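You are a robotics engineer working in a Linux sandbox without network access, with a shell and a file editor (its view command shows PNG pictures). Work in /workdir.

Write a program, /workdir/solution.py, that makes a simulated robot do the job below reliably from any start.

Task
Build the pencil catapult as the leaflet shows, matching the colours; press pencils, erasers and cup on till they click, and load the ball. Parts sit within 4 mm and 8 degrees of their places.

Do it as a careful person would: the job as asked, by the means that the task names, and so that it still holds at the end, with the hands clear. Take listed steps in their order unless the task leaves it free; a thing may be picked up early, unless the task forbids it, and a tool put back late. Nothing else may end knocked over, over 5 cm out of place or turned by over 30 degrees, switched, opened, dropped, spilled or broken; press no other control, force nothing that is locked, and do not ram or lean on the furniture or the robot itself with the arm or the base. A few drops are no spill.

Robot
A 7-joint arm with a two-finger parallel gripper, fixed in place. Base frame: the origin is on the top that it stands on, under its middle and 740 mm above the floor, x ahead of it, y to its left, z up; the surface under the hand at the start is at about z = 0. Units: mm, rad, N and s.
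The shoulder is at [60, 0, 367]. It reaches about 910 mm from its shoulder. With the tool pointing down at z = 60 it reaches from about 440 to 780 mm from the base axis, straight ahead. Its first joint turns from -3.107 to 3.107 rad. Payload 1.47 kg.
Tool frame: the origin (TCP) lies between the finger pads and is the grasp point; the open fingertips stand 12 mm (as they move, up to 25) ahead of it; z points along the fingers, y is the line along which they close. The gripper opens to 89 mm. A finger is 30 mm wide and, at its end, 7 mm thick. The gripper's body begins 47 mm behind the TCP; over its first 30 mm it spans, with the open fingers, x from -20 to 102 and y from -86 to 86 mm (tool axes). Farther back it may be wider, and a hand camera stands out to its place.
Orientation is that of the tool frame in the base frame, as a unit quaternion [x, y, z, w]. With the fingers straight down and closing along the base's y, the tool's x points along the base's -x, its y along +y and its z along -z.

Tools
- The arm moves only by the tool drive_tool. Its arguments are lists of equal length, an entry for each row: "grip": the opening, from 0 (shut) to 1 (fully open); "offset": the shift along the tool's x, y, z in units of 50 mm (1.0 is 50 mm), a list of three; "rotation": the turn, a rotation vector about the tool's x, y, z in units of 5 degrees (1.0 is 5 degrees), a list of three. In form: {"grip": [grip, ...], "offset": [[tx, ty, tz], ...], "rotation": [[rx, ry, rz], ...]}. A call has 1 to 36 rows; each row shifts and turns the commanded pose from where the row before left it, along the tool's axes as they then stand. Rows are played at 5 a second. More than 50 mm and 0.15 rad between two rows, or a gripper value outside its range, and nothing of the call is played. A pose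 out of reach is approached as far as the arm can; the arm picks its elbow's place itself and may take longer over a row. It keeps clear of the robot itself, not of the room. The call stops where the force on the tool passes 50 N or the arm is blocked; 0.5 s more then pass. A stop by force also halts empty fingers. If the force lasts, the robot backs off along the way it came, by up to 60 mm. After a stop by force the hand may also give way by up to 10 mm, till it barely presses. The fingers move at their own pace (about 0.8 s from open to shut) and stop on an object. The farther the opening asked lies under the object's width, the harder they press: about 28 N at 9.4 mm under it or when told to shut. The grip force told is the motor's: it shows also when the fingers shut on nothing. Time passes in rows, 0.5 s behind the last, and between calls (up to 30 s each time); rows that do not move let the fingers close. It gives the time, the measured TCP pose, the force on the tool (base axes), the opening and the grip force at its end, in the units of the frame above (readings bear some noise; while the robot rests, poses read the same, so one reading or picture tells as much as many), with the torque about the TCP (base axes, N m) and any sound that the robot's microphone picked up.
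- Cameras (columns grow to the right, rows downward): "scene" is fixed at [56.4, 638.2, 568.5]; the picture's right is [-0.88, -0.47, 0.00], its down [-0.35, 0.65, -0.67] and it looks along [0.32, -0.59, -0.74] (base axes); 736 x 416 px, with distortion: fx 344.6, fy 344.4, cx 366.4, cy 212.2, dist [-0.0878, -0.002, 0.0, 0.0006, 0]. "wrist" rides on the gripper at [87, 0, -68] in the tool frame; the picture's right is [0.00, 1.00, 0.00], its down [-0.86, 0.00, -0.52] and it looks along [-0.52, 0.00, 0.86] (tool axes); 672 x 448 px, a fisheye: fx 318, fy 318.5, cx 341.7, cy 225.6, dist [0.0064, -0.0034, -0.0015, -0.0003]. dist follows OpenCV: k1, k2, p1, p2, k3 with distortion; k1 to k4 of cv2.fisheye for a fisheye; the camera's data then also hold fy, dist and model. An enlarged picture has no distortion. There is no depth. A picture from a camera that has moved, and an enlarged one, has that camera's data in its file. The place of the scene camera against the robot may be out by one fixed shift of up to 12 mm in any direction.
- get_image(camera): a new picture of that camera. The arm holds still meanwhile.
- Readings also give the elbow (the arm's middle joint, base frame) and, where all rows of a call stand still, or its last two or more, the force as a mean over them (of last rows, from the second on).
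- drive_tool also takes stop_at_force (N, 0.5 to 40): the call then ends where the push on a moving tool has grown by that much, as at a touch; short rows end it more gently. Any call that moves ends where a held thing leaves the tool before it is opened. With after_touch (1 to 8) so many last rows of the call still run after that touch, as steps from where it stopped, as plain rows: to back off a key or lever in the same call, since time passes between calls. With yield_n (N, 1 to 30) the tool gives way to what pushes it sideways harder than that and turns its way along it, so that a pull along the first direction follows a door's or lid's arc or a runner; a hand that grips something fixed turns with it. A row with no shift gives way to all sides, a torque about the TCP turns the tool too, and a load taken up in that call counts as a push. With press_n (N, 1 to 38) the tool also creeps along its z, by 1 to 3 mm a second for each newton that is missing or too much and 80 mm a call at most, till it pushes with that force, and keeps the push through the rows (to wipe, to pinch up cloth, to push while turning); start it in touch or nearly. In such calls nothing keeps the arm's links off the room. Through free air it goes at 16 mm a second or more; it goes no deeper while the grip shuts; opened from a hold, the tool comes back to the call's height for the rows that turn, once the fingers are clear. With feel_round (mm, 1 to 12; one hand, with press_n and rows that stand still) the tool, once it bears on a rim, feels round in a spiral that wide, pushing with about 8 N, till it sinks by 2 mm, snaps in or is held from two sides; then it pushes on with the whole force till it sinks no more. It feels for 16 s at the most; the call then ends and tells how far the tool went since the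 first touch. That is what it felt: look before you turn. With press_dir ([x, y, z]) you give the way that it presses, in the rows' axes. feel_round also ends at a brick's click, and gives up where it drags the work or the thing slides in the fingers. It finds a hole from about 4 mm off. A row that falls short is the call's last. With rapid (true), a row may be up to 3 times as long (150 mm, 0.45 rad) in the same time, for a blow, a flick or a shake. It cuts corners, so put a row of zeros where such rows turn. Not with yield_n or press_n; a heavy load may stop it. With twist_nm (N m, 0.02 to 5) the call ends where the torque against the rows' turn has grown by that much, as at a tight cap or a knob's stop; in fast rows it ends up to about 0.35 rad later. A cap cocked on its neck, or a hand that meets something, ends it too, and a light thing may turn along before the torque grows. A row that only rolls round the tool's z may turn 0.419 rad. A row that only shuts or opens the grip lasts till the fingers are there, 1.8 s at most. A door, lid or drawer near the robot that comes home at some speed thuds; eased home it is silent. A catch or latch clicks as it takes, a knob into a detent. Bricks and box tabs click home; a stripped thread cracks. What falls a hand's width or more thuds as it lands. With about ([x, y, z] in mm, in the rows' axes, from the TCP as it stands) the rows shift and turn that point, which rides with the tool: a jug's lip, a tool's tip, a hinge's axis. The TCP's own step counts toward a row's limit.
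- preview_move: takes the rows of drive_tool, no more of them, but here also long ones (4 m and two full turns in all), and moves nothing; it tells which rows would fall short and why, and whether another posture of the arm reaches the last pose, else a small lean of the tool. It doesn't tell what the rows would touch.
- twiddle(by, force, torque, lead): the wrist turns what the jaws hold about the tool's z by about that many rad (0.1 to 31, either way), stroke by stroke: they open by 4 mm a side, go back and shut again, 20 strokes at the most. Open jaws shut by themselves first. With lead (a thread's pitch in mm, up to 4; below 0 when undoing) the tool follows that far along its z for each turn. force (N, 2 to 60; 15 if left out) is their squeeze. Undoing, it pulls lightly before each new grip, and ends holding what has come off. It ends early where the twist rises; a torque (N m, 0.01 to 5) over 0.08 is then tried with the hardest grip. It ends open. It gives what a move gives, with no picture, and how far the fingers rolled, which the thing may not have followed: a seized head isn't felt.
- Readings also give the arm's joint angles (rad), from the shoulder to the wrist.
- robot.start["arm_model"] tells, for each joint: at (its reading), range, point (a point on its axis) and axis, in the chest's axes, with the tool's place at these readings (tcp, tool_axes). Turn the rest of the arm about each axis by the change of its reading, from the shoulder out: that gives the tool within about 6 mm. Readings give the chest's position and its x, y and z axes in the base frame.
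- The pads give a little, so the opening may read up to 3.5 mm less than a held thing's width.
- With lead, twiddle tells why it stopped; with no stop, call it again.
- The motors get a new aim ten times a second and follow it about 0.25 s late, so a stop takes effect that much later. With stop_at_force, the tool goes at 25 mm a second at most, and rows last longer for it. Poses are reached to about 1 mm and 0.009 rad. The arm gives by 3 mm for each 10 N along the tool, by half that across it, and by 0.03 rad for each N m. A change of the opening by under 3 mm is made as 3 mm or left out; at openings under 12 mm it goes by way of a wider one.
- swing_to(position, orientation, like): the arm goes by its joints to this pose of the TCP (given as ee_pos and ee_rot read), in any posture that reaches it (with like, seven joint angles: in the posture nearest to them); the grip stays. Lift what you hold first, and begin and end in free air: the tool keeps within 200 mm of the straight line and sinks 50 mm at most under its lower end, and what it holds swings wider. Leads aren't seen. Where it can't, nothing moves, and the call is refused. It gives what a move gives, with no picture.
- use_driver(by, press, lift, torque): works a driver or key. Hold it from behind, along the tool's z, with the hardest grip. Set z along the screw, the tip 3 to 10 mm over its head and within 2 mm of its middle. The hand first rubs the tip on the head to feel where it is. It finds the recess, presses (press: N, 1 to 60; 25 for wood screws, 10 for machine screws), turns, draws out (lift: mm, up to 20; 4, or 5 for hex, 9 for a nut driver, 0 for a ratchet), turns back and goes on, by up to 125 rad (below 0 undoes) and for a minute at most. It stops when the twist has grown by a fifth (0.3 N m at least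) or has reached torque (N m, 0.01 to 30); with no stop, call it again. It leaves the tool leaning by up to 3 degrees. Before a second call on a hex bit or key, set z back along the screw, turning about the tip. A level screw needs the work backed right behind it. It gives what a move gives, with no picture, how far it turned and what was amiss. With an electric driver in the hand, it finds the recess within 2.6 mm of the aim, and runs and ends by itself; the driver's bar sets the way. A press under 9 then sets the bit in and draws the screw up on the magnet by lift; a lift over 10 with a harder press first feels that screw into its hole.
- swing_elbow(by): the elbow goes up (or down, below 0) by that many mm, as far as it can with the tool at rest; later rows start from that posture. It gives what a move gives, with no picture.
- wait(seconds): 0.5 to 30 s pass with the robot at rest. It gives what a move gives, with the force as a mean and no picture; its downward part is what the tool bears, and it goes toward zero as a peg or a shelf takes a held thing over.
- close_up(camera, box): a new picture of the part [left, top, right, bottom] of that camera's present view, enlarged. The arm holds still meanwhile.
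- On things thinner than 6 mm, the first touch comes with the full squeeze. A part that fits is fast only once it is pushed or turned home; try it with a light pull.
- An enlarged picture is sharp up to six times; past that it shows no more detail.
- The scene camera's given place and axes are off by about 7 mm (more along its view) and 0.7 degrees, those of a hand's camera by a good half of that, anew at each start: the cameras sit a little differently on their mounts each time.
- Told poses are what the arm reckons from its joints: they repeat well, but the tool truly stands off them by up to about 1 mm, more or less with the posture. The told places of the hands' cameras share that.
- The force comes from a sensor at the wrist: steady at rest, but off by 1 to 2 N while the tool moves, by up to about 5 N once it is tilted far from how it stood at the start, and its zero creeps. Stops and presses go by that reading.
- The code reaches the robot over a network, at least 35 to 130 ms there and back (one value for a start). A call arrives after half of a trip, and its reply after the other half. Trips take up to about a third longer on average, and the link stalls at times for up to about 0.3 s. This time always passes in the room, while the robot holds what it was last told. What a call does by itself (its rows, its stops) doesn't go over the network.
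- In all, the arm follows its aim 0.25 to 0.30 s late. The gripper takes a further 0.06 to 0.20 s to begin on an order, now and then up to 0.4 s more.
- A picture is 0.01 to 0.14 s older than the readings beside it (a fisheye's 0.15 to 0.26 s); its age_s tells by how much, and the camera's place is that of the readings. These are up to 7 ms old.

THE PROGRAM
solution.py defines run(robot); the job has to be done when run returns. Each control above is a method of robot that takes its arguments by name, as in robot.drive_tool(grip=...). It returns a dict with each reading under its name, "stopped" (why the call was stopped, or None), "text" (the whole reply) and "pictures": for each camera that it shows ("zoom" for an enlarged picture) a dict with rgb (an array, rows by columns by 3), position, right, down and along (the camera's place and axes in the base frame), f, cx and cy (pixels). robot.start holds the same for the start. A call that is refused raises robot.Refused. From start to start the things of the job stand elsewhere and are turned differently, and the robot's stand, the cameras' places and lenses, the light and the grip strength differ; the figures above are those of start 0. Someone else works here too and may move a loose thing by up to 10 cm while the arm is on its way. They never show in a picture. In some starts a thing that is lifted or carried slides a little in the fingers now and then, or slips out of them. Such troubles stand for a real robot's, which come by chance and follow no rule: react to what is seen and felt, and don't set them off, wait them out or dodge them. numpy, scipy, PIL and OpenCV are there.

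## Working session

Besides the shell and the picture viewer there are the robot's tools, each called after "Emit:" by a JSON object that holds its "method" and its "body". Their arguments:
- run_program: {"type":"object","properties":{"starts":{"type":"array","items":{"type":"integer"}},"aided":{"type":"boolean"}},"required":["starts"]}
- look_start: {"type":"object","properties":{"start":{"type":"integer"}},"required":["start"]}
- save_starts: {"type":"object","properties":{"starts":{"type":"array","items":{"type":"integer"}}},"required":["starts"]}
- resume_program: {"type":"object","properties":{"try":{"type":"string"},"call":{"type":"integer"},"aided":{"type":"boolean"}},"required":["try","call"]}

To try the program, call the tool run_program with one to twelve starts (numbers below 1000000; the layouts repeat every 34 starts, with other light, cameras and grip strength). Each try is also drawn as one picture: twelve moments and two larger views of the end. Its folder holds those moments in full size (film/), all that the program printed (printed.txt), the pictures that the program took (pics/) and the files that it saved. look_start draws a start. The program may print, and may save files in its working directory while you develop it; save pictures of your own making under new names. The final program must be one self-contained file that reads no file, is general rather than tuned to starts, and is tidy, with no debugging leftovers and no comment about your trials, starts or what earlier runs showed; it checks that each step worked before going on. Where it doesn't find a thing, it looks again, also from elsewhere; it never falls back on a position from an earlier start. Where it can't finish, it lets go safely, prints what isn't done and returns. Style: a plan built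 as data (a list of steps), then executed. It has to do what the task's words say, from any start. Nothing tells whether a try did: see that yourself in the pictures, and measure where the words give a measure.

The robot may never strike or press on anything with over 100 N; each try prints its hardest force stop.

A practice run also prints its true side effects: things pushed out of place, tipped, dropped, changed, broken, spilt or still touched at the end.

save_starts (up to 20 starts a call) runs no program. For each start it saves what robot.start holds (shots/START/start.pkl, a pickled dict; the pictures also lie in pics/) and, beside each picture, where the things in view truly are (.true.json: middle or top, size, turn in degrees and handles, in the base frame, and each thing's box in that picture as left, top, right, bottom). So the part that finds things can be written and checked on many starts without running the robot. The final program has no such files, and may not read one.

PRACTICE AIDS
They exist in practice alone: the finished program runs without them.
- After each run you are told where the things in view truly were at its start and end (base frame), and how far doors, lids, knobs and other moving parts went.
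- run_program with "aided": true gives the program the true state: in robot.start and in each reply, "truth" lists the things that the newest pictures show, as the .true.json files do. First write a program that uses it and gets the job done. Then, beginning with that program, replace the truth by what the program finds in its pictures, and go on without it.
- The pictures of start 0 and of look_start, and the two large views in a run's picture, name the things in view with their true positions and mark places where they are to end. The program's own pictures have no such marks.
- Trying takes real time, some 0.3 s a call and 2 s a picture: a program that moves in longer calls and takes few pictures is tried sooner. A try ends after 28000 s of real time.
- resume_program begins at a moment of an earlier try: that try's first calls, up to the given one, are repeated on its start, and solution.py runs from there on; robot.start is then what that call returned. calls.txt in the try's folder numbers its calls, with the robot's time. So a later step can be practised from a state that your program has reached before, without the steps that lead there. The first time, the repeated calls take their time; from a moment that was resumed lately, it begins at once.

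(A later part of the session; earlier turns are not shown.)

```bash
cd /workdir && cat src/55_scene.py src/37_fit.py src/38_search.py
```

```text
# ----------------------------------------------------------------------- keeping track of the parts

KIT_CONTENTS = [*PENCIL.values(), THROWER, KEEPER, KEEPER, BLOCK, BLOCK, CUP, *ERASER.values(), *[TUBE] * 4, BALL]
# Where the tray's own holders and rests would carry a part: first guesses, to be borne out by the pictures.
CRADLES = {**{PENCIL[colour]: [frame((x, y, TRAY_TOP))] for colour, (x, y) in HOLDERS.items()},
           **{shape: [frame((x, y, TRAY_TOP)) for x, y in PEGS if (x > 0) == (shape is TUBE)]
              for shape in (TUBE, *ERASER.values())},
           KEEPER: [frame((-50, y, 19), turn(UP, 90)) for y in (-205, 205)],
           THROWER: [frame((-116.7, -20, 27.5), turn(UP, 90))]}
WORK_AREA = np.array([(-290, -420, 2), (200, 480, 62)])
# Each look: the spot on the table, the camera's distance, and how the line of sight leans along x and y.
SURVEY = [((-150, 0), 280, (-0.3, 0)), ((-120, -250), 290, (-0.4, 0)), ((-20, -290), 290, (0, -0.15)),
          ((90, -270), 290, (0.35, -0.35)), ((80, 300), 300, (0.4, 0.4)), ((-20, 310), 300, (0, 0.2)),
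          ((-140, 270), 290, (-0.4, 0.2))]


class Scene:
    """Knows where the parts are, and looks for them."""

    def __init__(self, arm):
        self.arm = arm
        self.things = [Thing(shape) for shape in KIT_CONTENTS]

    def solids(self, *but):
        return FLOORS + FIXTURES + ROOM + [s for thing in self.things if thing not in but for s in thing.solids]

    def space(self, *but):
        return Space(self.arm, self.solids(*but))

    def screens(self, *but):
        return self.space(*but).solids

    def missing(self):
        return [thing for thing in self.things if thing.pose is None]

    def free_spots(self, thing):
        """Level places with room for a thing and the hand, within easy reach and well apart."""
        spots = slab(np.arange(-260, 120, 15), np.arange(-380, 440, 15), [0])
        spots[:, 2] = floor_height(spots)
        around = circle(np.ptp(thing.shape.corners, axis=0).max() / 2 + 8, 0, 12)
        spots = spots[(floor_height(spots[:, None] + around) == spots[:, 2:]).all(1) & (spots[:, 2] < BASE_TOP)]
        solids = Obstacles(self.screens(thing).solids[len(FLOORS):])
        room = np.minimum(solids.distances(spots + 6 * UP).min(0), solids.distances(spots + 70 * UP).min(0) - 40)
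        merit = np.minimum(room, 75) - abs(norm(apply(self.arm.kit, spots)[:, :2]) - 530) / 8
        chosen = []
        for k in np.argsort(-merit):
            if room[k] > 25 and len(chosen) < 2 and all(norm(spots[k] - other) > 110 for other in chosen):
                chosen.append(spots[k])
        return chosen

    def look(self, target, distance, dislike):
        """A picture of a spot, with the hand well above anything that may lie about unseen."""
        unseen = [box(*WORK_AREA.T[:2], (0, 48))] + [rod(x, y, 6, (0, 116)) for x, y in HOLDERS.values()]
        Space(self.arm, self.solids() + unseen).look_at(target, distance, dislike)
        return self.arm.picture()

    def look_closely(self, points, sights):
        """Brings the camera near some points, to look at them aslant and along none of the given sights."""
        self.space().look_at(points[::max(1, len(points) // 12)], 190, lambda _, sight: (
            abs(angle(sight, -UP) - 38) / 10 + sum(3 * np.exp(-(angle(sight, other) / 40) ** 2) for other in sights)))

    def tour(self, looks, twist=0):
        views = []
        for (x, y), distance, lean in looks:
            wanted = (*lean, -1) + turn(UP, twist) @ EX * 0.4 * bool(twist)
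            try:
                views.append(self.look(np.array([x, y, 52.]), distance - 40, lambda _, sight: angle(sight, wanted) / 10))
            except Trouble:
                continue
        return views

    def set_up(self):
        """Calibrates on the sockets, seen from four sides, and maps all the parts."""
        arm, views, used = self.arm, [], []
        for steepness in (10, 32, 32, 32):
            def dislike(axes, sight):
                return (abs(angle(sight, -UP) - steepness) / 10
                        + sum(3 * np.exp(-(angle(axes[:, 0], other) / 60) ** 2) for other in used))
            views.append(self.look(np.array([0, -25, 52.]), 205, dislike))
            used.append(arm.pose[:3, 0])
            with contextlib.suppress(Trouble):
                calibrate(arm, views)
        calibrate(arm, views, with_fingers=True)
        bare, colours = slab((-45, -12, 12, 45), (-95, -25, 35), [BASE_TOP]), []
        for view in views:
            pixels = view.project(bare)
            colours += list(sample(view.rgb, pixels[None])[0][view.contains(pixels) & ~view.screened(bare, self.screens())])
        arm.gains = (146, 148, 122) / np.median(colours, 0)
        views += self.tour(SURVEY)
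        self.search(views, *WORK_AREA)
        if self.missing():
            self.search(views + self.tour(SURVEY, 90), *WORK_AREA)

    def search(self, views, low, high):
        """Looks in the views, within a box, for the parts whose places are not known."""
        for thing in self.missing():
            for pose in CRADLES.get(thing.shape, ()):
                if all(norm(other.pose[:3, 3] - pose[:3, 3]) > 5 for other in self.things if other.pose is not None):
                    fit = fit_shape(thing.shape, pose, views, self.screens(), (4, 2, 1), (3, 3, 1, 2, 2, 3), resting=True)
                    if fit.support > 0.6 and fit.count > 40 and thing.pose is None:
                        thing.pose = fit.pose
        if not views or not self.missing():
            return
        volume = Volume(views, self.screens().solids, low, high)
        for shape in dict.fromkeys(thing.shape for thing in self.missing()):
            wanted, screens = [thing for thing in self.missing() if thing.shape is shape], self.screens()

            def rating(fit):
                return fit.merit(shape) + 0.5 * volume.score(shape, fit.pose)

            def is_possible(fit):
                around = self.screens()
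                return ((around.nearest(apply(fit.pose, shape.core)) < -1).mean() < 0.1
                        and around.nearest(apply(fit.pose, shape.skin)).min() < 5)

            fits = [fit_shape(shape, pose, views, screens, (7, 4, 2, 1.2), (6, 6, 4, 15, 15, 15), resting=True)
                    for pose in volume.guesses(shape, screens.solids, 4 * len(wanted) + 6)]
            for fit in sorted(fits, key=rating, reverse=True):
                if wanted and fit.count > 30 and rating(fit) > 0.85 and is_possible(fit):
                    fit = fit_loose(shape, fit.pose, views, screens, 0.86)
                    if fit.support > 0.62 and rating(fit) > 0.97 and is_possible(fit):
                        wanted.pop().pose = frame(fit.pose[:3, 3]) if shape is BALL else fit.pose

    def find(self, thing):
        """Looks for a lost thing: around its last place, then everywhere, then from other sides."""
        if thing.pose is None and thing.last_place is not None:
            x, y, _ = thing.last_place
            views = self.tour([((x, y), 270, (0.3 * a, 0.3 * b)) for a, b, _ in circle(1, 0, 3)])
            self.search(views, (x - 160, y - 160, 2), (x + 160, y + 160, 130))
        for twist in (0, 210):
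            if thing.pose is None:
                self.search(self.tour(SURVEY + [((0, 0), 280, (0.3, 0))], twist), *WORK_AREA)
        if thing.pose is None:
            thing.last_place = None

    def check(self, view, *but):
        """Notes which of the loose things near the camera are no longer where they were."""
        for thing in self.things:
            if thing.pose is not None and not thing.fitted and thing not in but and norm(thing.place - view.eye) < 330:
                fit = fit_shape(thing.shape, thing.pose, [view], self.screens(thing), (2.5, 1.2), (1, 1, 1, 2, 2, 2))
                if fit.count >= 20 and fit.support < 0.25:
                    thing.lose()

    def inspect(self, thing):
        """Refits a loose thing from two sides."""
        corners, views = apply(thing.pose, thing.shape.corners), []
        for _ in range(2):
            self.look_closely(corners, [thing.place - view.eye for view in views])
            views.append(self.arm.close_up(corners))
        self.measure(thing, views)

    def measure(self, thing, views):
        """Refits a loose thing in close views."""
        shape = thing.shape
        fit = fit_loose(shape, thing.pose, views, self.screens(thing), 0.8)
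        if fit.support < 0.62 or fit.worst < 0.35:
            thing.lose()
            raise Trouble(f'the {shape.name} is not where it was')
        thing.pose = frame(fit.pose[:3, 3]) if shape is BALL else fit.pose


# ------------------------------------------------------------------ fitting shapes to the pictures

# The ranges of log(red / green), log(blue / green) and log(brightness / that of the base's top).
COLOURS = {'red': ((0.5, 9), (-0.45, 0.3), (-2.6, 9)), 'green': ((-9, -0.5), (-1.3, -0.18), (-2.6, 9)),
           'blue': ((-9, -0.1), (0.36, 9), (-2.6, 9)), 'yellow': ((-0.12, 0.24), (-9, -0.66), (-2.2, 9)),
           'orange': ((0.33, 0.9), (-9, -0.5), (-2.2, 9)), 'cork': ((0.09, 0.22), (-0.55, -0.3), (-1.5, 0.2)),
           'wood': ((-0.05, 0.14), (-0.4, -0.12), (-1.4, 0.5)), 'white': ((-0.15, -0.04), (-0.08, 0.08), (-0.7, 0.8)),
           'black': ((-0.16, 0), (-0.1, 0.1), (-9, -1.05)), 'bore': ((-0.3, 0.3), (-0.4, 0.2), (-9, -1.8)),
           'hole': ((-0.35, 0.35), (-0.7, 0.2), (-9, -0.85))}
# How much wider those ranges are from close by for the glossy tubes, which mirror what is around them.
MIRRORED = np.array([(-0.5, 0.5), (-0.6, 0.7), (0, 0.5)])
GROUND = Obstacles(FLOORS + RESTS)


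def tones(rgb):
    """Two hues and the brightness, as logarithms, of white-balanced colours. In the dark, hues fade to grey."""
    logs = np.log(rgb + 4)
    level = logs.mean(-1, keepdims=True) - np.log(140)
    hues, slack = logs[..., ::2] - logs[..., 1:2], 0.4 * np.clip(-1.35 - level, 0, 0.7)
    return np.concatenate([hues - np.clip(hues - (-0.09, 0), -slack, slack), level], -1)


def likeness(tone, ranges):
    outside = np.maximum(np.maximum(ranges[..., 0] - tone, tone - ranges[..., 1]), 0)
    soft = np.array([0.05, 0.07, 0.35]) + 0.25 * np.clip(abs(ranges).min(-1), 0, 0.5) * [1, 1, 0]
    return np.exp(-0.5 * ((outside / soft) ** 2).sum(-1))


def outline(shape, pose, view, screens):
    """A shape's visible edges: points in its frame, outward normals in the picture, colour ranges, which are rims."""
    to_camera = inverse(view.pose) @ pose
    eye = inverse(to_camera)[:3, 3]

    def flat(points):
        local = apply(to_camera, points)
        return local[:, :2] / np.maximum(local[:, 2:], 5)

    loops = [corners[cv2.convexHull(flat(corners).astype(np.float32), returnPoints=False)[:, 0]]
             for corners, _ in shape.hulls]
    curves = [(np.vstack([loop, loop[:1]]), colour) for loop, (_, colour) in zip(loops, shape.hulls)]
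    curves += [(rim.path, rim.colour) for rim in shape.rims if unit(eye - rim.path.mean(0))[2] * rim.side > 0.25]
    points, ways, ranges, rims = [], [], [], []
    for k, (path, colour) in enumerate(curves):
        sides = np.diff(path, axis=0)
        run = np.r_[0, np.cumsum(norm(np.diff(flat(path), axis=0)))] * norm(eye - path.mean(0))
        count = int(np.clip(run[-1] / 2.2, 8, 90))
        index, share = np.divmod(np.interp((np.arange(count) + 0.5) / count * run[-1], run, range(len(run))), 1)
        found = path[index.astype(int)] + share[:, None] * sides[index.astype(int)]
        free = np.ones(count, bool)
        for other in (loops[:k] + loops[k + 1:] if k < len(loops) else ()):
            way, off = unit(flat(np.roll(other, -1, 0)) - flat(other)), flat(found)[:, None] - flat(other)
            free &= (way[:, 0] * off[..., 1] - way[:, 1] * off[..., 0]).min(1) < -0.7 / norm(eye)
        points.append(found[free])
        ways.append(unit(sides[index.astype(int)][free]))
        ranges.append(np.tile(COLOURS[colour], (free.sum(), 1, 1)))
        rims.append(np.full(free.sum(), k >= len(loops)))
    points, ways, ranges, rims = map(np.concatenate, (points, ways, ranges, rims))
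    if shape is TUBE and not view.fisheye:
        ranges, rims = ranges + MIRRORED, np.ones_like(rims)
    pixels = view.project_local(apply(to_camera, points))
    normals = unit(view.project_local(apply(to_camera, points + 0.1 * ways)) - pixels)[:, ::-1] * [1, -1]
    seen = view.contains(pixels) & (apply(to_camera, points)[:, 2] > 10)
    seen &= ~view.screened(apply(pose, points), screens)
    return points[seen], normals[seen], ranges[seen], rims[seen]


def edge_scores(view, pixels, normals, ranges, rims, span):
    """Offsets along the normals (pixels), and how much each looks like the part's edge (0 to 1)."""
    step = max(0.5, span / 16)
    reach, gap = int(max(span / step, 4)), int(np.ceil(1.4 / step))
    offsets = np.arange(-reach - gap, reach + gap + 1) * step
    tone = tones(sample(view.rgb, pixels[:, None] + offsets[:, None] * normals[:, None]) * view.arm.gains)
    like = likeness(tone, ranges[:, None])
    level = np.exp(tone[..., 2:] / 2)
    look = np.concatenate([tone[..., :2] * level * 1.3, level * 1.4], -1)
    inner, outer = slice(0, -2 * gap), slice(2 * gap, None)
    contrast = norm(look[:, inner] - look[:, outer])
    scores = contrast ** 2 / (contrast ** 2 + 0.1 ** 2) * like[:, inner] * (1 - np.where(rims, 0.2, 0.6)[:, None] * like[:, outer])
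    sharp = norm(np.gradient(look, axis=1))[:, gap:-gap] * 2 * gap
    peaks = cv2.dilate(sharp, np.ones((1, 2 * gap + 1)))
    return offsets[gap:-gap], scores * (sharp / (peaks + 1e-9)) ** 3


@dataclass
class Fit:
    """A pose, the share of its outline that lies on edges (in all, and in the worst view), and that outline's size."""
    pose: np.ndarray
    support: float = 0
    worst: float = 0
    count: int = 0

    def merit(self, shape):
        """The support, with a little favour for the right way up."""
        up = abs(self.pose[2, 2]) if shape.reversible else self.pose[2, 2]
        return self.support + 0.04 * (np.sign(up) if abs(up) > 0.97 else 0)


def fit_shape(shape, pose, views, screens, spans, freedom, pivot=None, resting=False):
    """Draws a shape's outline onto the edges in the views, looking within spans (mm) one after another.

    freedom: how far it is likely to be off along (mm) and about (degrees) the pivot's axes.
    resting: whether it lies on the ground.
    """
    pivot = frame(apply(pose, shape.middle)) if pivot is None else pivot
    start, state = pose, np.zeros(6)
    freedom = np.array(freedom) * np.repeat([1, np.pi / 180], 3)

    def posed(six):
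        return pivot @ nudge(six) @ inverse(pivot) @ start

    for span in spans:
        pose, nudged = posed(state), [posed(state + d) for d in np.eye(6) * 1e-3]
        lines = []
        for view in views:
            points, normals, ranges, rims = outline(shape, pose, view, screens)
            if len(points):
                scale, pixels = view.mm_per_pixel(apply(pose, shape.middle)), view.project(apply(pose, points))
                moved = view.project(np.array([apply(p, points) for p in nudged]))
                offsets, scores = edge_scores(view, pixels, normals, ranges, rims, span / scale)
                lines.append((((moved - pixels) * normals).sum(2).T * 1e3 * scale, offsets * scale, scores, scale))
        if not lines:
            return Fit(pose)
        change = np.zeros(6)
        if resting:
            gaps = GROUND.distances(apply(pose, shape.skin)).min(0)
            low = shape.skin[gaps < gaps.min() + 4]
            gaps, *lifted = (GROUND.distances(apply(p, low)).min(0) for p in [pose] + nudged)
            lifts = (np.array(lifted) - gaps).T * 1e3
        for width in span * np.array([0.6, 0.5, 0.4, 0.3, 0.25, 0.2]):
            gram, pull = np.diag(freedom ** -2.), -state / freedom ** 2
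            for slopes, offsets, scores, scale in lines:
                spread = max(width, 0.8 * scale)
                weights = scores ** 2 * np.exp(-0.5 * ((offsets - (slopes @ change)[:, None]) / spread) ** 2)
                best = weights.max(1)
                trust = best / (best + 0.1) / (0.3 + spread) ** 2
                gram += slopes.T * trust @ slopes
                pull += slopes.T * trust @ (weights @ offsets / (weights.sum(1) + 1e-12))
            if resting:
                now = gaps + lifts @ change
                touching = now <= max(0, now.min())
                trust = touching * 30 / np.sqrt(touching.sum()) / (1 + max(0, now.min() / width) ** 4) / (0.3 + width) ** 2
                gram += lifts.T * trust @ lifts
                pull -= lifts.T * trust @ gaps
            change = np.linalg.solve(gram, pull)
        state += change
    hits = [np.minimum(2 * (scores * (abs(offsets - (slopes @ change)[:, None]) < 0.45 + 0.7 * scale)).max(1), 1)
            for slopes, offsets, scores, scale in lines]
    worst = min((part.mean() for part in hits if len(part) >= 12), default=0)
    return Fit(posed(state), np.concatenate(hits).mean(), worst, sum(map(len, hits)))


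def grounded(shape, place, axes):
    """The pose in which a shape with these axes rests on the floor, with its middle over a place."""
    height = floor_height(place) - ((shape.corners - shape.middle) @ axes[2]).min()
    return frame((*place[:2], height) - axes @ shape.middle, axes)


def fit_loose(shape, pose, views, screens, good):
    """Fits a loose part near a pose, either way round, and in other attitudes too unless its support is good."""
    def best(poses):
        fits = [fit_shape(shape, start, views, screens, (7, 4, 2, 1.2, 0.8), (6, 6, 4, 15, 15, 15), resting=True)
                for start in poses]
        return max(fits, key=lambda fit: fit.merit(shape))

    def both_ways(pose):
        return [pose, pose @ shape.about_middle(turn(EX, 180))][:2 - shape.reversible]

    fit = best(both_ways(pose))
    if fit.support >= good or shape is BALL:
        return fit
    place = apply(fit.pose, shape.middle)
    if shape.round:
        leans = [turn(UP, yaw) @ turn(EY, lean) for yaw in range(0, 360, 45) for lean in (50, 90, 130)[:3 - shape.reversible]]
        others = [grounded(shape, place, np.eye(3))] + [frame(place - axes @ shape.middle, axes) for axes in leans]
    else:
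        level = turn(UP, np.degrees(np.arctan2(fit.pose[1, 0], fit.pose[0, 0])))
        others = [grounded(shape, place, level @ turn(EX, roll)) for roll in (0, 90, 180, 270)]
    return best(both_ways(best([fit.pose] + others).pose))


class Volume:
    """Cells over the table, with the share of the views in which each shows each colour."""
    CELL = 3

    def __init__(self, views, solids, low, high):
        self.low = np.array(low, float)
        self.size = ((high - self.low) // self.CELL + 1).astype(int)
        self.strides = np.array([1, self.size[0], self.size[0] * self.size[1]])
        self.cells = np.indices(self.size[::-1]).reshape(3, -1)[::-1].T
        self.points = (self.low + self.cells * self.CELL).astype(np.float32)
        self.votes = {colour: np.zeros(len(self.cells), np.float32) for colour in COLOURS}
        seen, obstacles = np.full(len(self.cells), 2e-6, np.float32), Obstacles(solids)
        for view in views:
            distance = norm(self.points - view.eye)
            some = np.flatnonzero(distance < 560)
            pixels = view.project(self.points[some])
            inside = view.contains(pixels)
            some, (x, y) = some[inside], np.rint(pixels[inside]).astype(int).T
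            visible = distance[some] < self.depths(view, obstacles)[y // 4, x // 4] + 1
            some, x, y = some[visible], x[visible], y[visible]
            weight = distance[some] ** -2
            seen[some] += weight
            tone = tones(view.rgb * view.arm.gains).astype(np.float32)
            for colour, ranges in COLOURS.items():
                low, high = np.transpose(ranges) + np.outer([-1, 1], [0.03, 0.04, 0.1])
                self.votes[colour][some] += weight * (cv2.inRange(tone, low, high)[y, x] > 0)
        for votes in self.votes.values():
            votes /= seen

    @staticmethod
    def depths(view, obstacles):
        """For every fourth pixel, the distance to the first known thing; 0 on the fingers."""
        rows, columns = np.mgrid[1.5:view.rgb.shape[0]:4, 1.5:view.rgb.shape[1]:4]
        ends = view.eye + 600 * view.rays(np.c_[columns.ravel(), rows.ravel()])
        depths = 600 * obstacles.free_share(view.eye, ends) * ~view.screened(ends, None)
        return cv2.erode(depths.reshape(rows.shape), np.ones((2, 2)))

    @staticmethod
    @functools.cache
    def template(shape):
        """Points about the shape's middle that should show a colour, or not: (points, colour, weight)."""
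        lattice = np.random.default_rng(0).uniform(shape.corners.min(0) - 8, shape.corners.max(0) + 8, (20000, 3))
        depth = Obstacles(shape.solids).distances(lattice).min(0)
        groups, inside = [(lattice[(depth > 4) & (depth < 8)][:50], shape.colour, -0.7)], depth < -1.3
        holes = [rim.path.mean(0) for rim in shape.rims if shape.spins == 2 and len(rim.path) > 2]
        for x, y, _ in holes:
            inside &= norm(lattice[:, :2] - (x, y)) > 9
        for colour in {colour for _, colour in shape.hulls}:
            within = [((lattice > c.min(0)) & (lattice < c.max(0))).all(1) for c, own in shape.hulls if own == colour]
            groups.append((lattice[inside & np.any(within, 0)][:40], colour, 1 if colour == shape.colour else 0.3))
        for x, y, z in holes:
            groups += [(circle(2.5, z, 5, x, y), 'hole', 0.3), (circle(9, z, 8, x, y), 'hole', -0.3)]
        return [(points - shape.middle, colour, weight) for points, colour, weight in groups]

    @staticmethod
    def attitudes(shape):
        """The ways in which a shape can stand, lie or lean."""
        if shape is BALL:
            return [np.eye(3)]
        if not shape.round:
            return [turn(UP, yaw) @ turn(EX, roll) for yaw in range(0, 360 // shape.spins, 12)
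                    for roll in (0, 90, 180, 270)[:4 - 2 * shape.reversible]]
        leans = [turn(UP, yaw) @ turn(EY, lean) for yaw in range(0, 360, 15)
                 for lean in (90, 68, 40, 112, 140)[:5 - 2 * shape.reversible]]
        return [np.eye(3), turn(EY, 180)][:2 - shape.reversible] + leans

    def match(self, shape, cells, axes):
        return sum(weight * self.votes[colour].take(
            cells[:, None] + np.rint(points @ axes.T / self.CELL).astype(int) @ self.strides, mode='clip').mean(1)
            for points, colour, weight in self.template(shape))

    def score(self, shape, pose):
        cell = np.rint((apply(pose, shape.middle) - self.low) / self.CELL).astype(int) @ self.strides
        return self.match(shape, np.array([cell]), pose[:3, :3])[0]

    def guesses(self, shape, solids, count):
        """The poses at which a shape fits the colours best, away from the known solids."""
        votes = self.votes[shape.colour]
        seeds = np.flatnonzero((votes > 0.45) & (self.cells.sum(1) % 2 == 0))
        if len(seeds) > 6000:
            seeds = seeds[(self.cells[seeds, 0] % 2 == 0) & (self.points[seeds, 2] < 42)]
        if not len(seeds):
            return []
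        obstacles = Obstacles(solids)
        seeds = seeds[obstacles.distances(self.points[seeds]).min(0) > 2]
        floors = floor_height(self.points[seeds])
        rise = np.where(obstacles.distances(self.points[seeds]).min(0) < self.points[seeds, 2] - floors - 1, 99, 4)
        found = []
        for axes in self.attitudes(shape):
            bottoms = self.points[seeds, 2] + ((shape.corners - shape.middle) @ axes[2]).min()
            some = seeds[(bottoms > -3) & (bottoms - floors > -3 - 20 * (0.1 < abs(axes[2, 2]) < 0.9)) & (bottoms - floors < rise)]
            score = self.match(shape, some, axes)
            found += [(score[k], self.points[some[k]], axes) for k in np.argsort(-score)[:60] if score[k] > 0.2]
        chosen = []
        for _, place, axes in sorted(found, key=lambda option: -option[0]):
            near = [other for at, other in chosen if norm(at - place) < 16]
            main = 2 if shape.round else 0
            if len(near) < 2 and all(angle(other[:, main], axes[:, main]) > 35
                                     or angle(other[:, 2], axes[:, 2]) > 35 for other in near):
                chosen.append((place, axes))
            if len(chosen) == count:
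                break
        standing = [grounded(shape, place, np.eye(3)) for place, axes in chosen if shape.round and axes[2, 2] < 1]
        return [frame(place - axes @ shape.middle, axes) for place, axes in chosen] + standing
```

```bash
cd /workdir && cat src/10_geometry.py src/20_kit.py src/25_shapes.py
```

```text
"""Builds the pencil catapult of the leaflet.

The program finds the kit by its four coloured sockets, calibrates the hand camera on them and
maps the loose parts. It then works through PLAN: each part is measured, gripped, measured again
in the hand, fitted, and checked. Lengths are mm. Poses are 4 x 4 matrices in the kit's frame:
origin on the table under the middle of the base, x toward the leaflet, y toward the arm's post.
"""
import contextlib
import functools
import itertools
import re
from dataclasses import dataclass, replace

import cv2
import numpy as np
from scipy.optimize import least_squares
from scipy.spatial.transform import Rotation

EX, EY, UP = np.eye(3)


class Trouble(Exception):
    """An attempt did not work out."""


# ---------------------------------------------------------------------------------- geometry

def frame(place=(0, 0, 0), axes=np.eye(3)):
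    pose = np.eye(4)
    pose[:3, :3], pose[:3, 3] = axes, place
    return pose


def turn(axis, degrees):
    return Rotation.from_rotvec(unit(axis) * np.radians(degrees)).as_matrix()


def unit(v):
    v = np.asarray(v, float)
    return v / np.maximum(np.linalg.norm(v, axis=-1, keepdims=True), 1e-9)


def norm(v):
    return np.linalg.norm(v, axis=-1)


def apply(pose, points):
    return np.asarray(points, float) @ pose[:3, :3].T + pose[:3, 3]


def inverse(pose):
    return frame(-pose[:3, :3].T @ pose[:3, 3], pose[:3, :3].T)


def shifted(pose, by):
    return frame(pose[:3, 3] + by, pose[:3, :3])


def nudge(six):
    """The pose of a shift (mm) and a rotation vector (rad)."""
    return frame(six[:3], Rotation.from_rotvec(six[3:]).as_matrix())


def rotvec(axes):
    return Rotation.from_matrix(axes).as_rotvec()


def angle(a, b):
    return np.degrees(np.arccos(np.clip(unit(a) @ unit(b), -1, 1)))


def swing_onto(a, b):
    """The least rotation that takes direction a to direction b."""
    normal = np.cross(a, b)
    if norm(normal) < 1e-6:
        normal = np.cross(a, EX if abs(a[0]) < 0.9 else EY)
    return turn(normal, angle(a, b))


def pointing_down(yaw, tilt=0):
    """Tool axes with the camera toward yaw; a tilt above 0 leans the hand away from the camera."""
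    return turn(UP, yaw) @ np.diag([1., -1, -1]) @ turn(EY, tilt)


def circle(radius, z, count=32, x=0, y=0):
    a = np.linspace(0, 2 * np.pi, count, endpoint=False)
    return np.c_[x + radius * np.cos(a), y + radius * np.sin(a), np.full(count, float(z))]


@dataclass
class Solid:
    """A box whose upright edges may be rounded, up to a cylinder."""
    pose: np.ndarray
    half: np.ndarray
    rounding: float = 0
    colour: str = ''

    def moved(self, pose):
        return Solid(pose @ self.pose, self.half, self.rounding, self.colour)

    def grown(self, by):
        return Solid(self.pose, self.half + by, self.rounding and self.rounding + by, self.colour)

    def skin(self, spacing):
        """Points on the surface."""
        ticks = [np.linspace(-h, h, int(np.ceil(2 * h / spacing)) + 1) for h in self.half]
        grid = np.stack(np.meshgrid(*ticks), -1).reshape(-1, 3)
        grid = grid[(abs(grid) >= self.half - 1e-6).any(1)]
        if self.rounding:
            core = np.clip(grid[:, :2], self.rounding - self.half[:2], self.half[:2] - self.rounding)
            rest = grid[:, :2] - core
            grid[:, :2] = core + unit(rest) * abs(rest).max(1, keepdims=True)
        return apply(self.pose, grid)


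def box(x, y, z, colour='', rounding=0):
    span = np.sort([x, y, z], 1).astype(float)
    return Solid(frame(span.mean(1)), (span[:, 1] - span[:, 0]) / 2, rounding, colour)


def rod(x, y, radius, z, colour=''):
    return box((x - radius, x + radius), (y - radius, y + radius), z, colour, radius)


class Obstacles:
    """A set of solids that answers distance and line-of-sight questions."""

    def __init__(self, solids):
        self.solids = list(solids)
        back = np.array([inverse(s.pose) for s in self.solids])
        self.axes, self.origin = back[:, :3, :3], back[:, :3, 3]
        self.half = np.array([s.half for s in self.solids])
        self.rounding = np.array([s.rounding for s in self.solids], float)

    def local(self, points, some=slice(None)):
        return points @ self.axes[some].transpose(0, 2, 1) + self.origin[some, None]

    def distances(self, points, some=slice(None)):
        """Signed distances, solids by points."""
        over = abs(self.local(points, some)) - self.half[some, None]
        rounding = self.rounding[some, None]
        x, y, z = over[..., 0] + rounding, over[..., 1] + rounding, over[..., 2]
        side = np.hypot(np.maximum(x, 0), np.maximum(y, 0)) + np.minimum(np.maximum(x, y), 0) - rounding
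        return np.hypot(np.maximum(side, 0), np.maximum(z, 0)) + np.minimum(np.maximum(side, z), 0)

    def nearest(self, points):
        """For each of many points, the distance to the nearest solid, if that is under 15."""
        gaps = np.full(len(points), 15.)
        for k, solid in enumerate(self.solids):
            extent = abs(solid.pose[:3, :3]) @ solid.half + 15
            some = np.flatnonzero(abs(points[:, 1] - solid.pose[1, 3]) < extent[1])
            some = some[(abs(points[some] - solid.pose[:3, 3]) < extent).all(1)]
            gaps[some] = np.minimum(gaps[some], self.distances(points[some], [k])[0])
        return gaps

    def clearance(self, points, radii=0., enough=15.):
        """The least gap between the solids and a cluster of balls, up to enough."""
        middle = points.mean(0)
        extent = (norm(points - middle) + radii).max()
        near = np.flatnonzero(self.distances(middle[None])[:, 0] < extent + enough)
        return min(enough, (self.distances(points, near) - radii).min()) if len(near) else enough

    def free_share(self, eye, points):
        """How much of the way from the eye to each point is free."""
        start = self.local(eye[None])
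        way = self.local(points) - start
        way[abs(way) < 1e-9] = 1e-9
        a, b = (-self.half[:, None] - start) / way, (self.half[:, None] - start) / way
        enter, leave = np.minimum(a, b).max(2), np.maximum(a, b).min(2)
        return np.where((enter < leave) & (leave > 0), enter, 1).min(0, initial=1)

    def hides(self, eye, points, short=1.5):
        return self.free_share(eye, points + unit(eye - points) * short) < 1


# ------------------------------------------------------------------ the kit and its surroundings

TRAY_TOP, BASE_TOP, PENCIL_TIP = 11, 28, 118
SOCKETS = {'blue': (36, -53), 'green': (36, 3), 'yellow': (-36, -53), 'red': (-36, 3)}
RING_RADIUS = 13.85
HOLDERS = {'blue': (95, 240), 'green': (95, -240), 'yellow': (95, -180), 'red': (95, 180)}
PEGS = [(x, s * y) for x, y in ((85, 300), (30, 300), (-130, 180), (-130, 240)) for s in (1, -1)]
FLOORS = [box((-900, 360), (-600, 630), (-40, 0)),
          box((-169, 129.5), (-349, 349), (0, TRAY_TOP)),
          box((-60, 60), (-110, 110), (TRAY_TOP, BASE_TOP), 'wood')]
RESTS = ([box((-65, -35), (s * y - 5, s * y + 5), (TRAY_TOP, 19)) for y in (191, 219) for s in (1, -1)]
         + [box((-132, -102), (y - 5, y + 5), (TRAY_TOP, 23.3)) for y in (-64.5, 64.5)]
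         + [box((-71, 71), y, (TRAY_TOP, 21)) for y in ((-121, -78), (-12, 12), (78, 121))])
NEST = [box((-14, 14), (9.5, 14), (0, 4)).moved(frame((-65, -299, TRAY_TOP), turn(UP, yaw))) for yaw in range(0, 360, 90)]
FIXTURES = (RESTS + NEST + [box((-16, 16), (74, 95), (BASE_TOP, 72))]
            + [box((x - 13, x + 13), (y - 13, y + 13), (TRAY_TOP, 30.5)) for x, y in HOLDERS.values()]
            + [rod(x, y, 5, (TRAY_TOP, 23)) for x, y in PEGS])
LEAFLET = box((0, 3), (-212, 212), (0, 300), 'any').moved(frame((154, 0, 0), turn(EY, 28)))
BIN = box((-74, 207), (-580, -384), (0, 90), rounding=15)
ROOM = [LEAFLET, BIN, box((175, 340), (-200, 200), (0, 20)),
        box((360, 500), (-900, 900), (0, 1500)), box((-900, 500), (630, 800), (0, 1500))]
STAND = [box((-200, 141), (-132, 217), (74, 100), 'any'), rod(20, 0, 125, (0, 74), 'any'),
         rod(60, 0, 64, (100, 125), 'any'), rod(60, 0, 50, (125, 250), 'any'),
         rod(60, 0, 70, (250, 430), 'any'), rod(-95, 168, 50, (100, 1200), 'any')]


def over_work(points):
    """Whether any of the points is over the base's sockets or its post."""
    return bool(((abs(points[:, 0]) < 55) & (abs(points[:, 1] - 15) < 90)).any())


def floor_height(points):
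    return np.max([(s.pose[2, 3] + s.half[2]) * (abs(points[..., :2] - s.pose[:2, 3]) <= s.half[:2]).all(-1)
                   for s in FLOORS], 0)


# -------------------------------------------------------------------------------------- the parts

@dataclass
class Grip:
    """A way to grip. The fingers close along the pose's y on a line along its z, within span.

    reaches: how far the pads may stand out beyond that line; None lays it across their middle.
    """
    pose: np.ndarray
    width: float
    span: tuple
    reaches: tuple


@dataclass
class Rim:
    """An edge on a level face that looks up (side 1) or down (-1), with the colour on its left as seen."""
    path: np.ndarray
    side: int
    colour: str


def round_rim(radius, z, side, colour, x=0):
    """The edge of a disc, or with a radius below 0, of a hole."""
    loop = circle(abs(radius), z, x=x)[::int(-side * np.sign(radius))]
    return Rim(np.vstack([loop, loop[:1]]), side, colour)


@dataclass(eq=False)
class Shape:
    """A kind of part, upright in its own frame.

    hulls: its convex pieces, as (corners, colour). rims: its Rims. solids: the room it takes.
    spins: in how many turns about z it looks the same. reversible: whether it does so upside down.
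    tips: whether it also rests steadily when tipped over about its y.
    crown: for a push fit, the opening at which the fingertips can press on its top.
    soft: whether a grip flattens it.
    """
    name: str
    colour: str
    hulls: list
    rims: list
    solids: list
    grips: list
    spins: int = 24
    reversible: bool = False
    tips: bool = True
    crown: float = 0
    soft: bool = False

    def __post_init__(self):
        self.corners = np.vstack([corners for corners, _ in self.hulls])
        self.middle = (self.corners.min(0) + self.corners.max(0)) / 2
        self.skin = np.vstack([solid.skin(4) for solid in self.solids])
        self.core = np.vstack([solid.grown(-2).skin(4) for solid in self.solids])
        self.round = self.spins > 2

    def squeezed(self, way, share):
        """The shape as it looks when pressed to a share of its width along a direction."""
        def press(points):
            return points - (1 - share) * np.outer((points - self.middle) @ way, way)

        return replace(self, hulls=[(press(corners), colour) for corners, colour in self.hulls],
                       rims=[replace(rim, path=press(rim.path)) for rim in self.rims])

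    def about_middle(self, axes):
        return frame(self.middle - axes @ self.middle, axes)

    def variants(self, pose):
        """The poses that look like the given one; a round part's first has its y level."""
        if self.round and abs(pose[2, 2]) < 0.999:
            pose = pose @ frame(axes=turn(UP, np.degrees(np.arctan2(pose[2, 1], pose[2, 0]))))
        flips = [np.eye(3), turn(EX, 180)][:1 + self.reversible]
        return [pose @ self.about_middle(turn(UP, 360 * k / self.spins) @ flip)
                for k in range(self.spins) for flip in flips]


def turned(*profile, x=0):
    return np.vstack([circle(radius, z, x=x) for radius, z in profile])


def slab(x, y, z):
    return np.array(list(itertools.product(x, y, z)), float)


def lengthwise(z):
    return frame((0, 0, z), turn(EY, 90))


def sleeve_grips(width, span, height):
    """Across a short cylinder, or else from end to end."""
    return [Grip(frame(), width, span, (None, 7, 4.5)),
            Grip(frame((0, 0, height / 2), turn(EX, 90)), height, (-7, 7), (7, 5))]


def pencil(colour):
    hulls = [(turned((5.35, 0), (5.35, 87.8)), colour), (turned((5, 87.8), (2.6, 97.2)), 'cork'),
             (turned((2.6, 97.2), (1.1, 103.2)), colour)]
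    solids = [rod(0, 0, 5.4, (0, 92)), rod(0, 0, 3.8, (92, 98)), rod(0, 0, 2.2, (98, 103.5))]
    return Shape(f'{colour} pencil', colour, hulls, [], solids, [Grip(frame(), 10.4, (38, 87), (None, 4))])


def eraser(colour):
    hulls = [(turned((8.45, 0), (8.45, 28.5), (4, 36.5)), colour)]
    solids = [rod(0, 0, 8.3, (0, 31)), rod(0, 0, 6, (31, 36.5))]
    return Shape(f'{colour} eraser', colour, hulls, [round_rim(-5.8, 0, -1, colour)], solids,
                 sleeve_grips(16.4, (3, 28), 36.5), soft=True)


def bar(name, colour, height, pieces, grips, reversible):
    rims = [round_rim(-6.1, z, side, colour, x) for x in (-28, 28) for z, side in ((0, -1), (height, 1))]
    if len(pieces) > 1:
        rims += [Rim(slab([-4.3 * s], (10 * s, -10 * s), [height]), 1, colour) for s in (1, -1)]
    return Shape(name, colour, [(slab(x, (-11, 11), z), colour) for x, z in pieces], rims,
                 [box((-43, 43), (-11, 11), (0, height))], grips, 2, reversible, tips=height > 12)


def throwing_arm():
    beam, hub = ((-74.6, 123.3), (-8, 8), (-4.2, 4.6)), ((-8.7, 8.7), (-22.8, 22.8), (-6.1, 6.1))
    hulls = [(slab(*beam), 'wood'), (slab(*hub), 'wood'), (turned((11.1, 4.6), (11.1, 8.1), x=-63.3), 'red'),
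             (turned((3.7, -50.5), (3.7, 50.5)) @ turn(EX, 90).T, 'yellow')]
    solids = [box(*beam), box(*hub), box((-3.7, 3.7), (-52, 52), (-3.7, 3.7)),
              rod(-63.3, 0, 11.1, (4.6, 8.1)), rod(ARM_PEG[0], 0, 3.1, (4.6, 11.4))]
    rims = [round_rim(11.1, 8.1, 1, 'red', -63.3), round_rim(3.1, 11.4, 1, 'cork', ARM_PEG[0])]
    return Shape('throwing arm', 'wood', hulls, rims, solids, [Grip(lengthwise(3), 16, (12, 66), (9, 6.5))], 1, tips=False)


ARM_PEG = np.array([109.4, 0, 4.6])
PENCIL, ERASER = ({colour: make(colour) for colour in SOCKETS} for make in (pencil, eraser))
TUBE = Shape('tube', 'black', [(turned((8.85, 0), (8.85, 35.6)), 'black')],
             [round_rim(6.1, 0.5, -1, 'bore'), round_rim(6.1, 35.1, 1, 'bore')], [rod(0, 0, 8.8, (0, 35.6))],
             sleeve_grips(17.4, (3, 35), 35.6), reversible=True)
BLOCK = bar('block', 'wood', 17.5, [((-43, -4.3), (0, 17.5)), ((4.3, 43), (0, 17.5)), ((-4.3, 4.3), (0, 8.5))],
            [Grip(lengthwise(12), 22, (-43.5, 43.5), (9, 6, 3)),
             Grip(lengthwise(8.75) @ frame(axes=turn(UP, 90)), 17.5, (-43.5, 43.5), (8,))], False)
KEEPER = bar('keeper', 'white', 8, [((-43, 43), (0, 8))],
             [Grip(lengthwise(6.5), 22, (-43.5, 43.5), (4.5,)),
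              Grip(lengthwise(4) @ frame(axes=turn(UP, 90)), 8, (-43.5, 43.5), (8,))], True)
THROWER = throwing_arm()
CUP = Shape('cup', 'orange', [(turned((15.9, 0), (15.9, 20)), 'orange')],
            [round_rim(-13.5, 20, 1, 'orange'), round_rim(-3.4, 0, -1, 'orange')], [rod(0, 0, 16, (0, 20))],
            [Grip(frame(), 31.8, (4, 19), (None, 9))], crown=22)
BALL = Shape('ball', 'cork', [(turned(*(11.3 * circle(1, 0, 24)[:13, 1::-1])), 'cork')], [],
             [rod(0, 0, 7, (-11, 11)), rod(0, 0, 11, (-6, 6))], [Grip(frame(), 22.4, (-5, 4), (None, 7))],
             tips=False)

RING = {colour: Shape(f'{colour} socket', colour, [(turned((RING_RADIUS, -0.1), (RING_RADIUS, 0)), colour)], [],
                      [rod(0, 0, RING_RADIUS, (-5, 0))], []) for colour in SOCKETS}


@dataclass(eq=False)
class Thing:
    """A part in the room. Its pose is None while its place is not known."""
    shape: Shape
    pose: np.ndarray = None
    last_place: np.ndarray = None
    fitted: bool = False

    @property
    def place(self):
        return self.last_place if self.pose is None else apply(self.pose, self.shape.middle)

    @property
    def solids(self):
        return [] if self.pose is None else [solid.moved(self.pose) for solid in self.shape.solids]

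    def lose(self):
        self.last_place, self.pose, self.fitted = self.place, None, False
```

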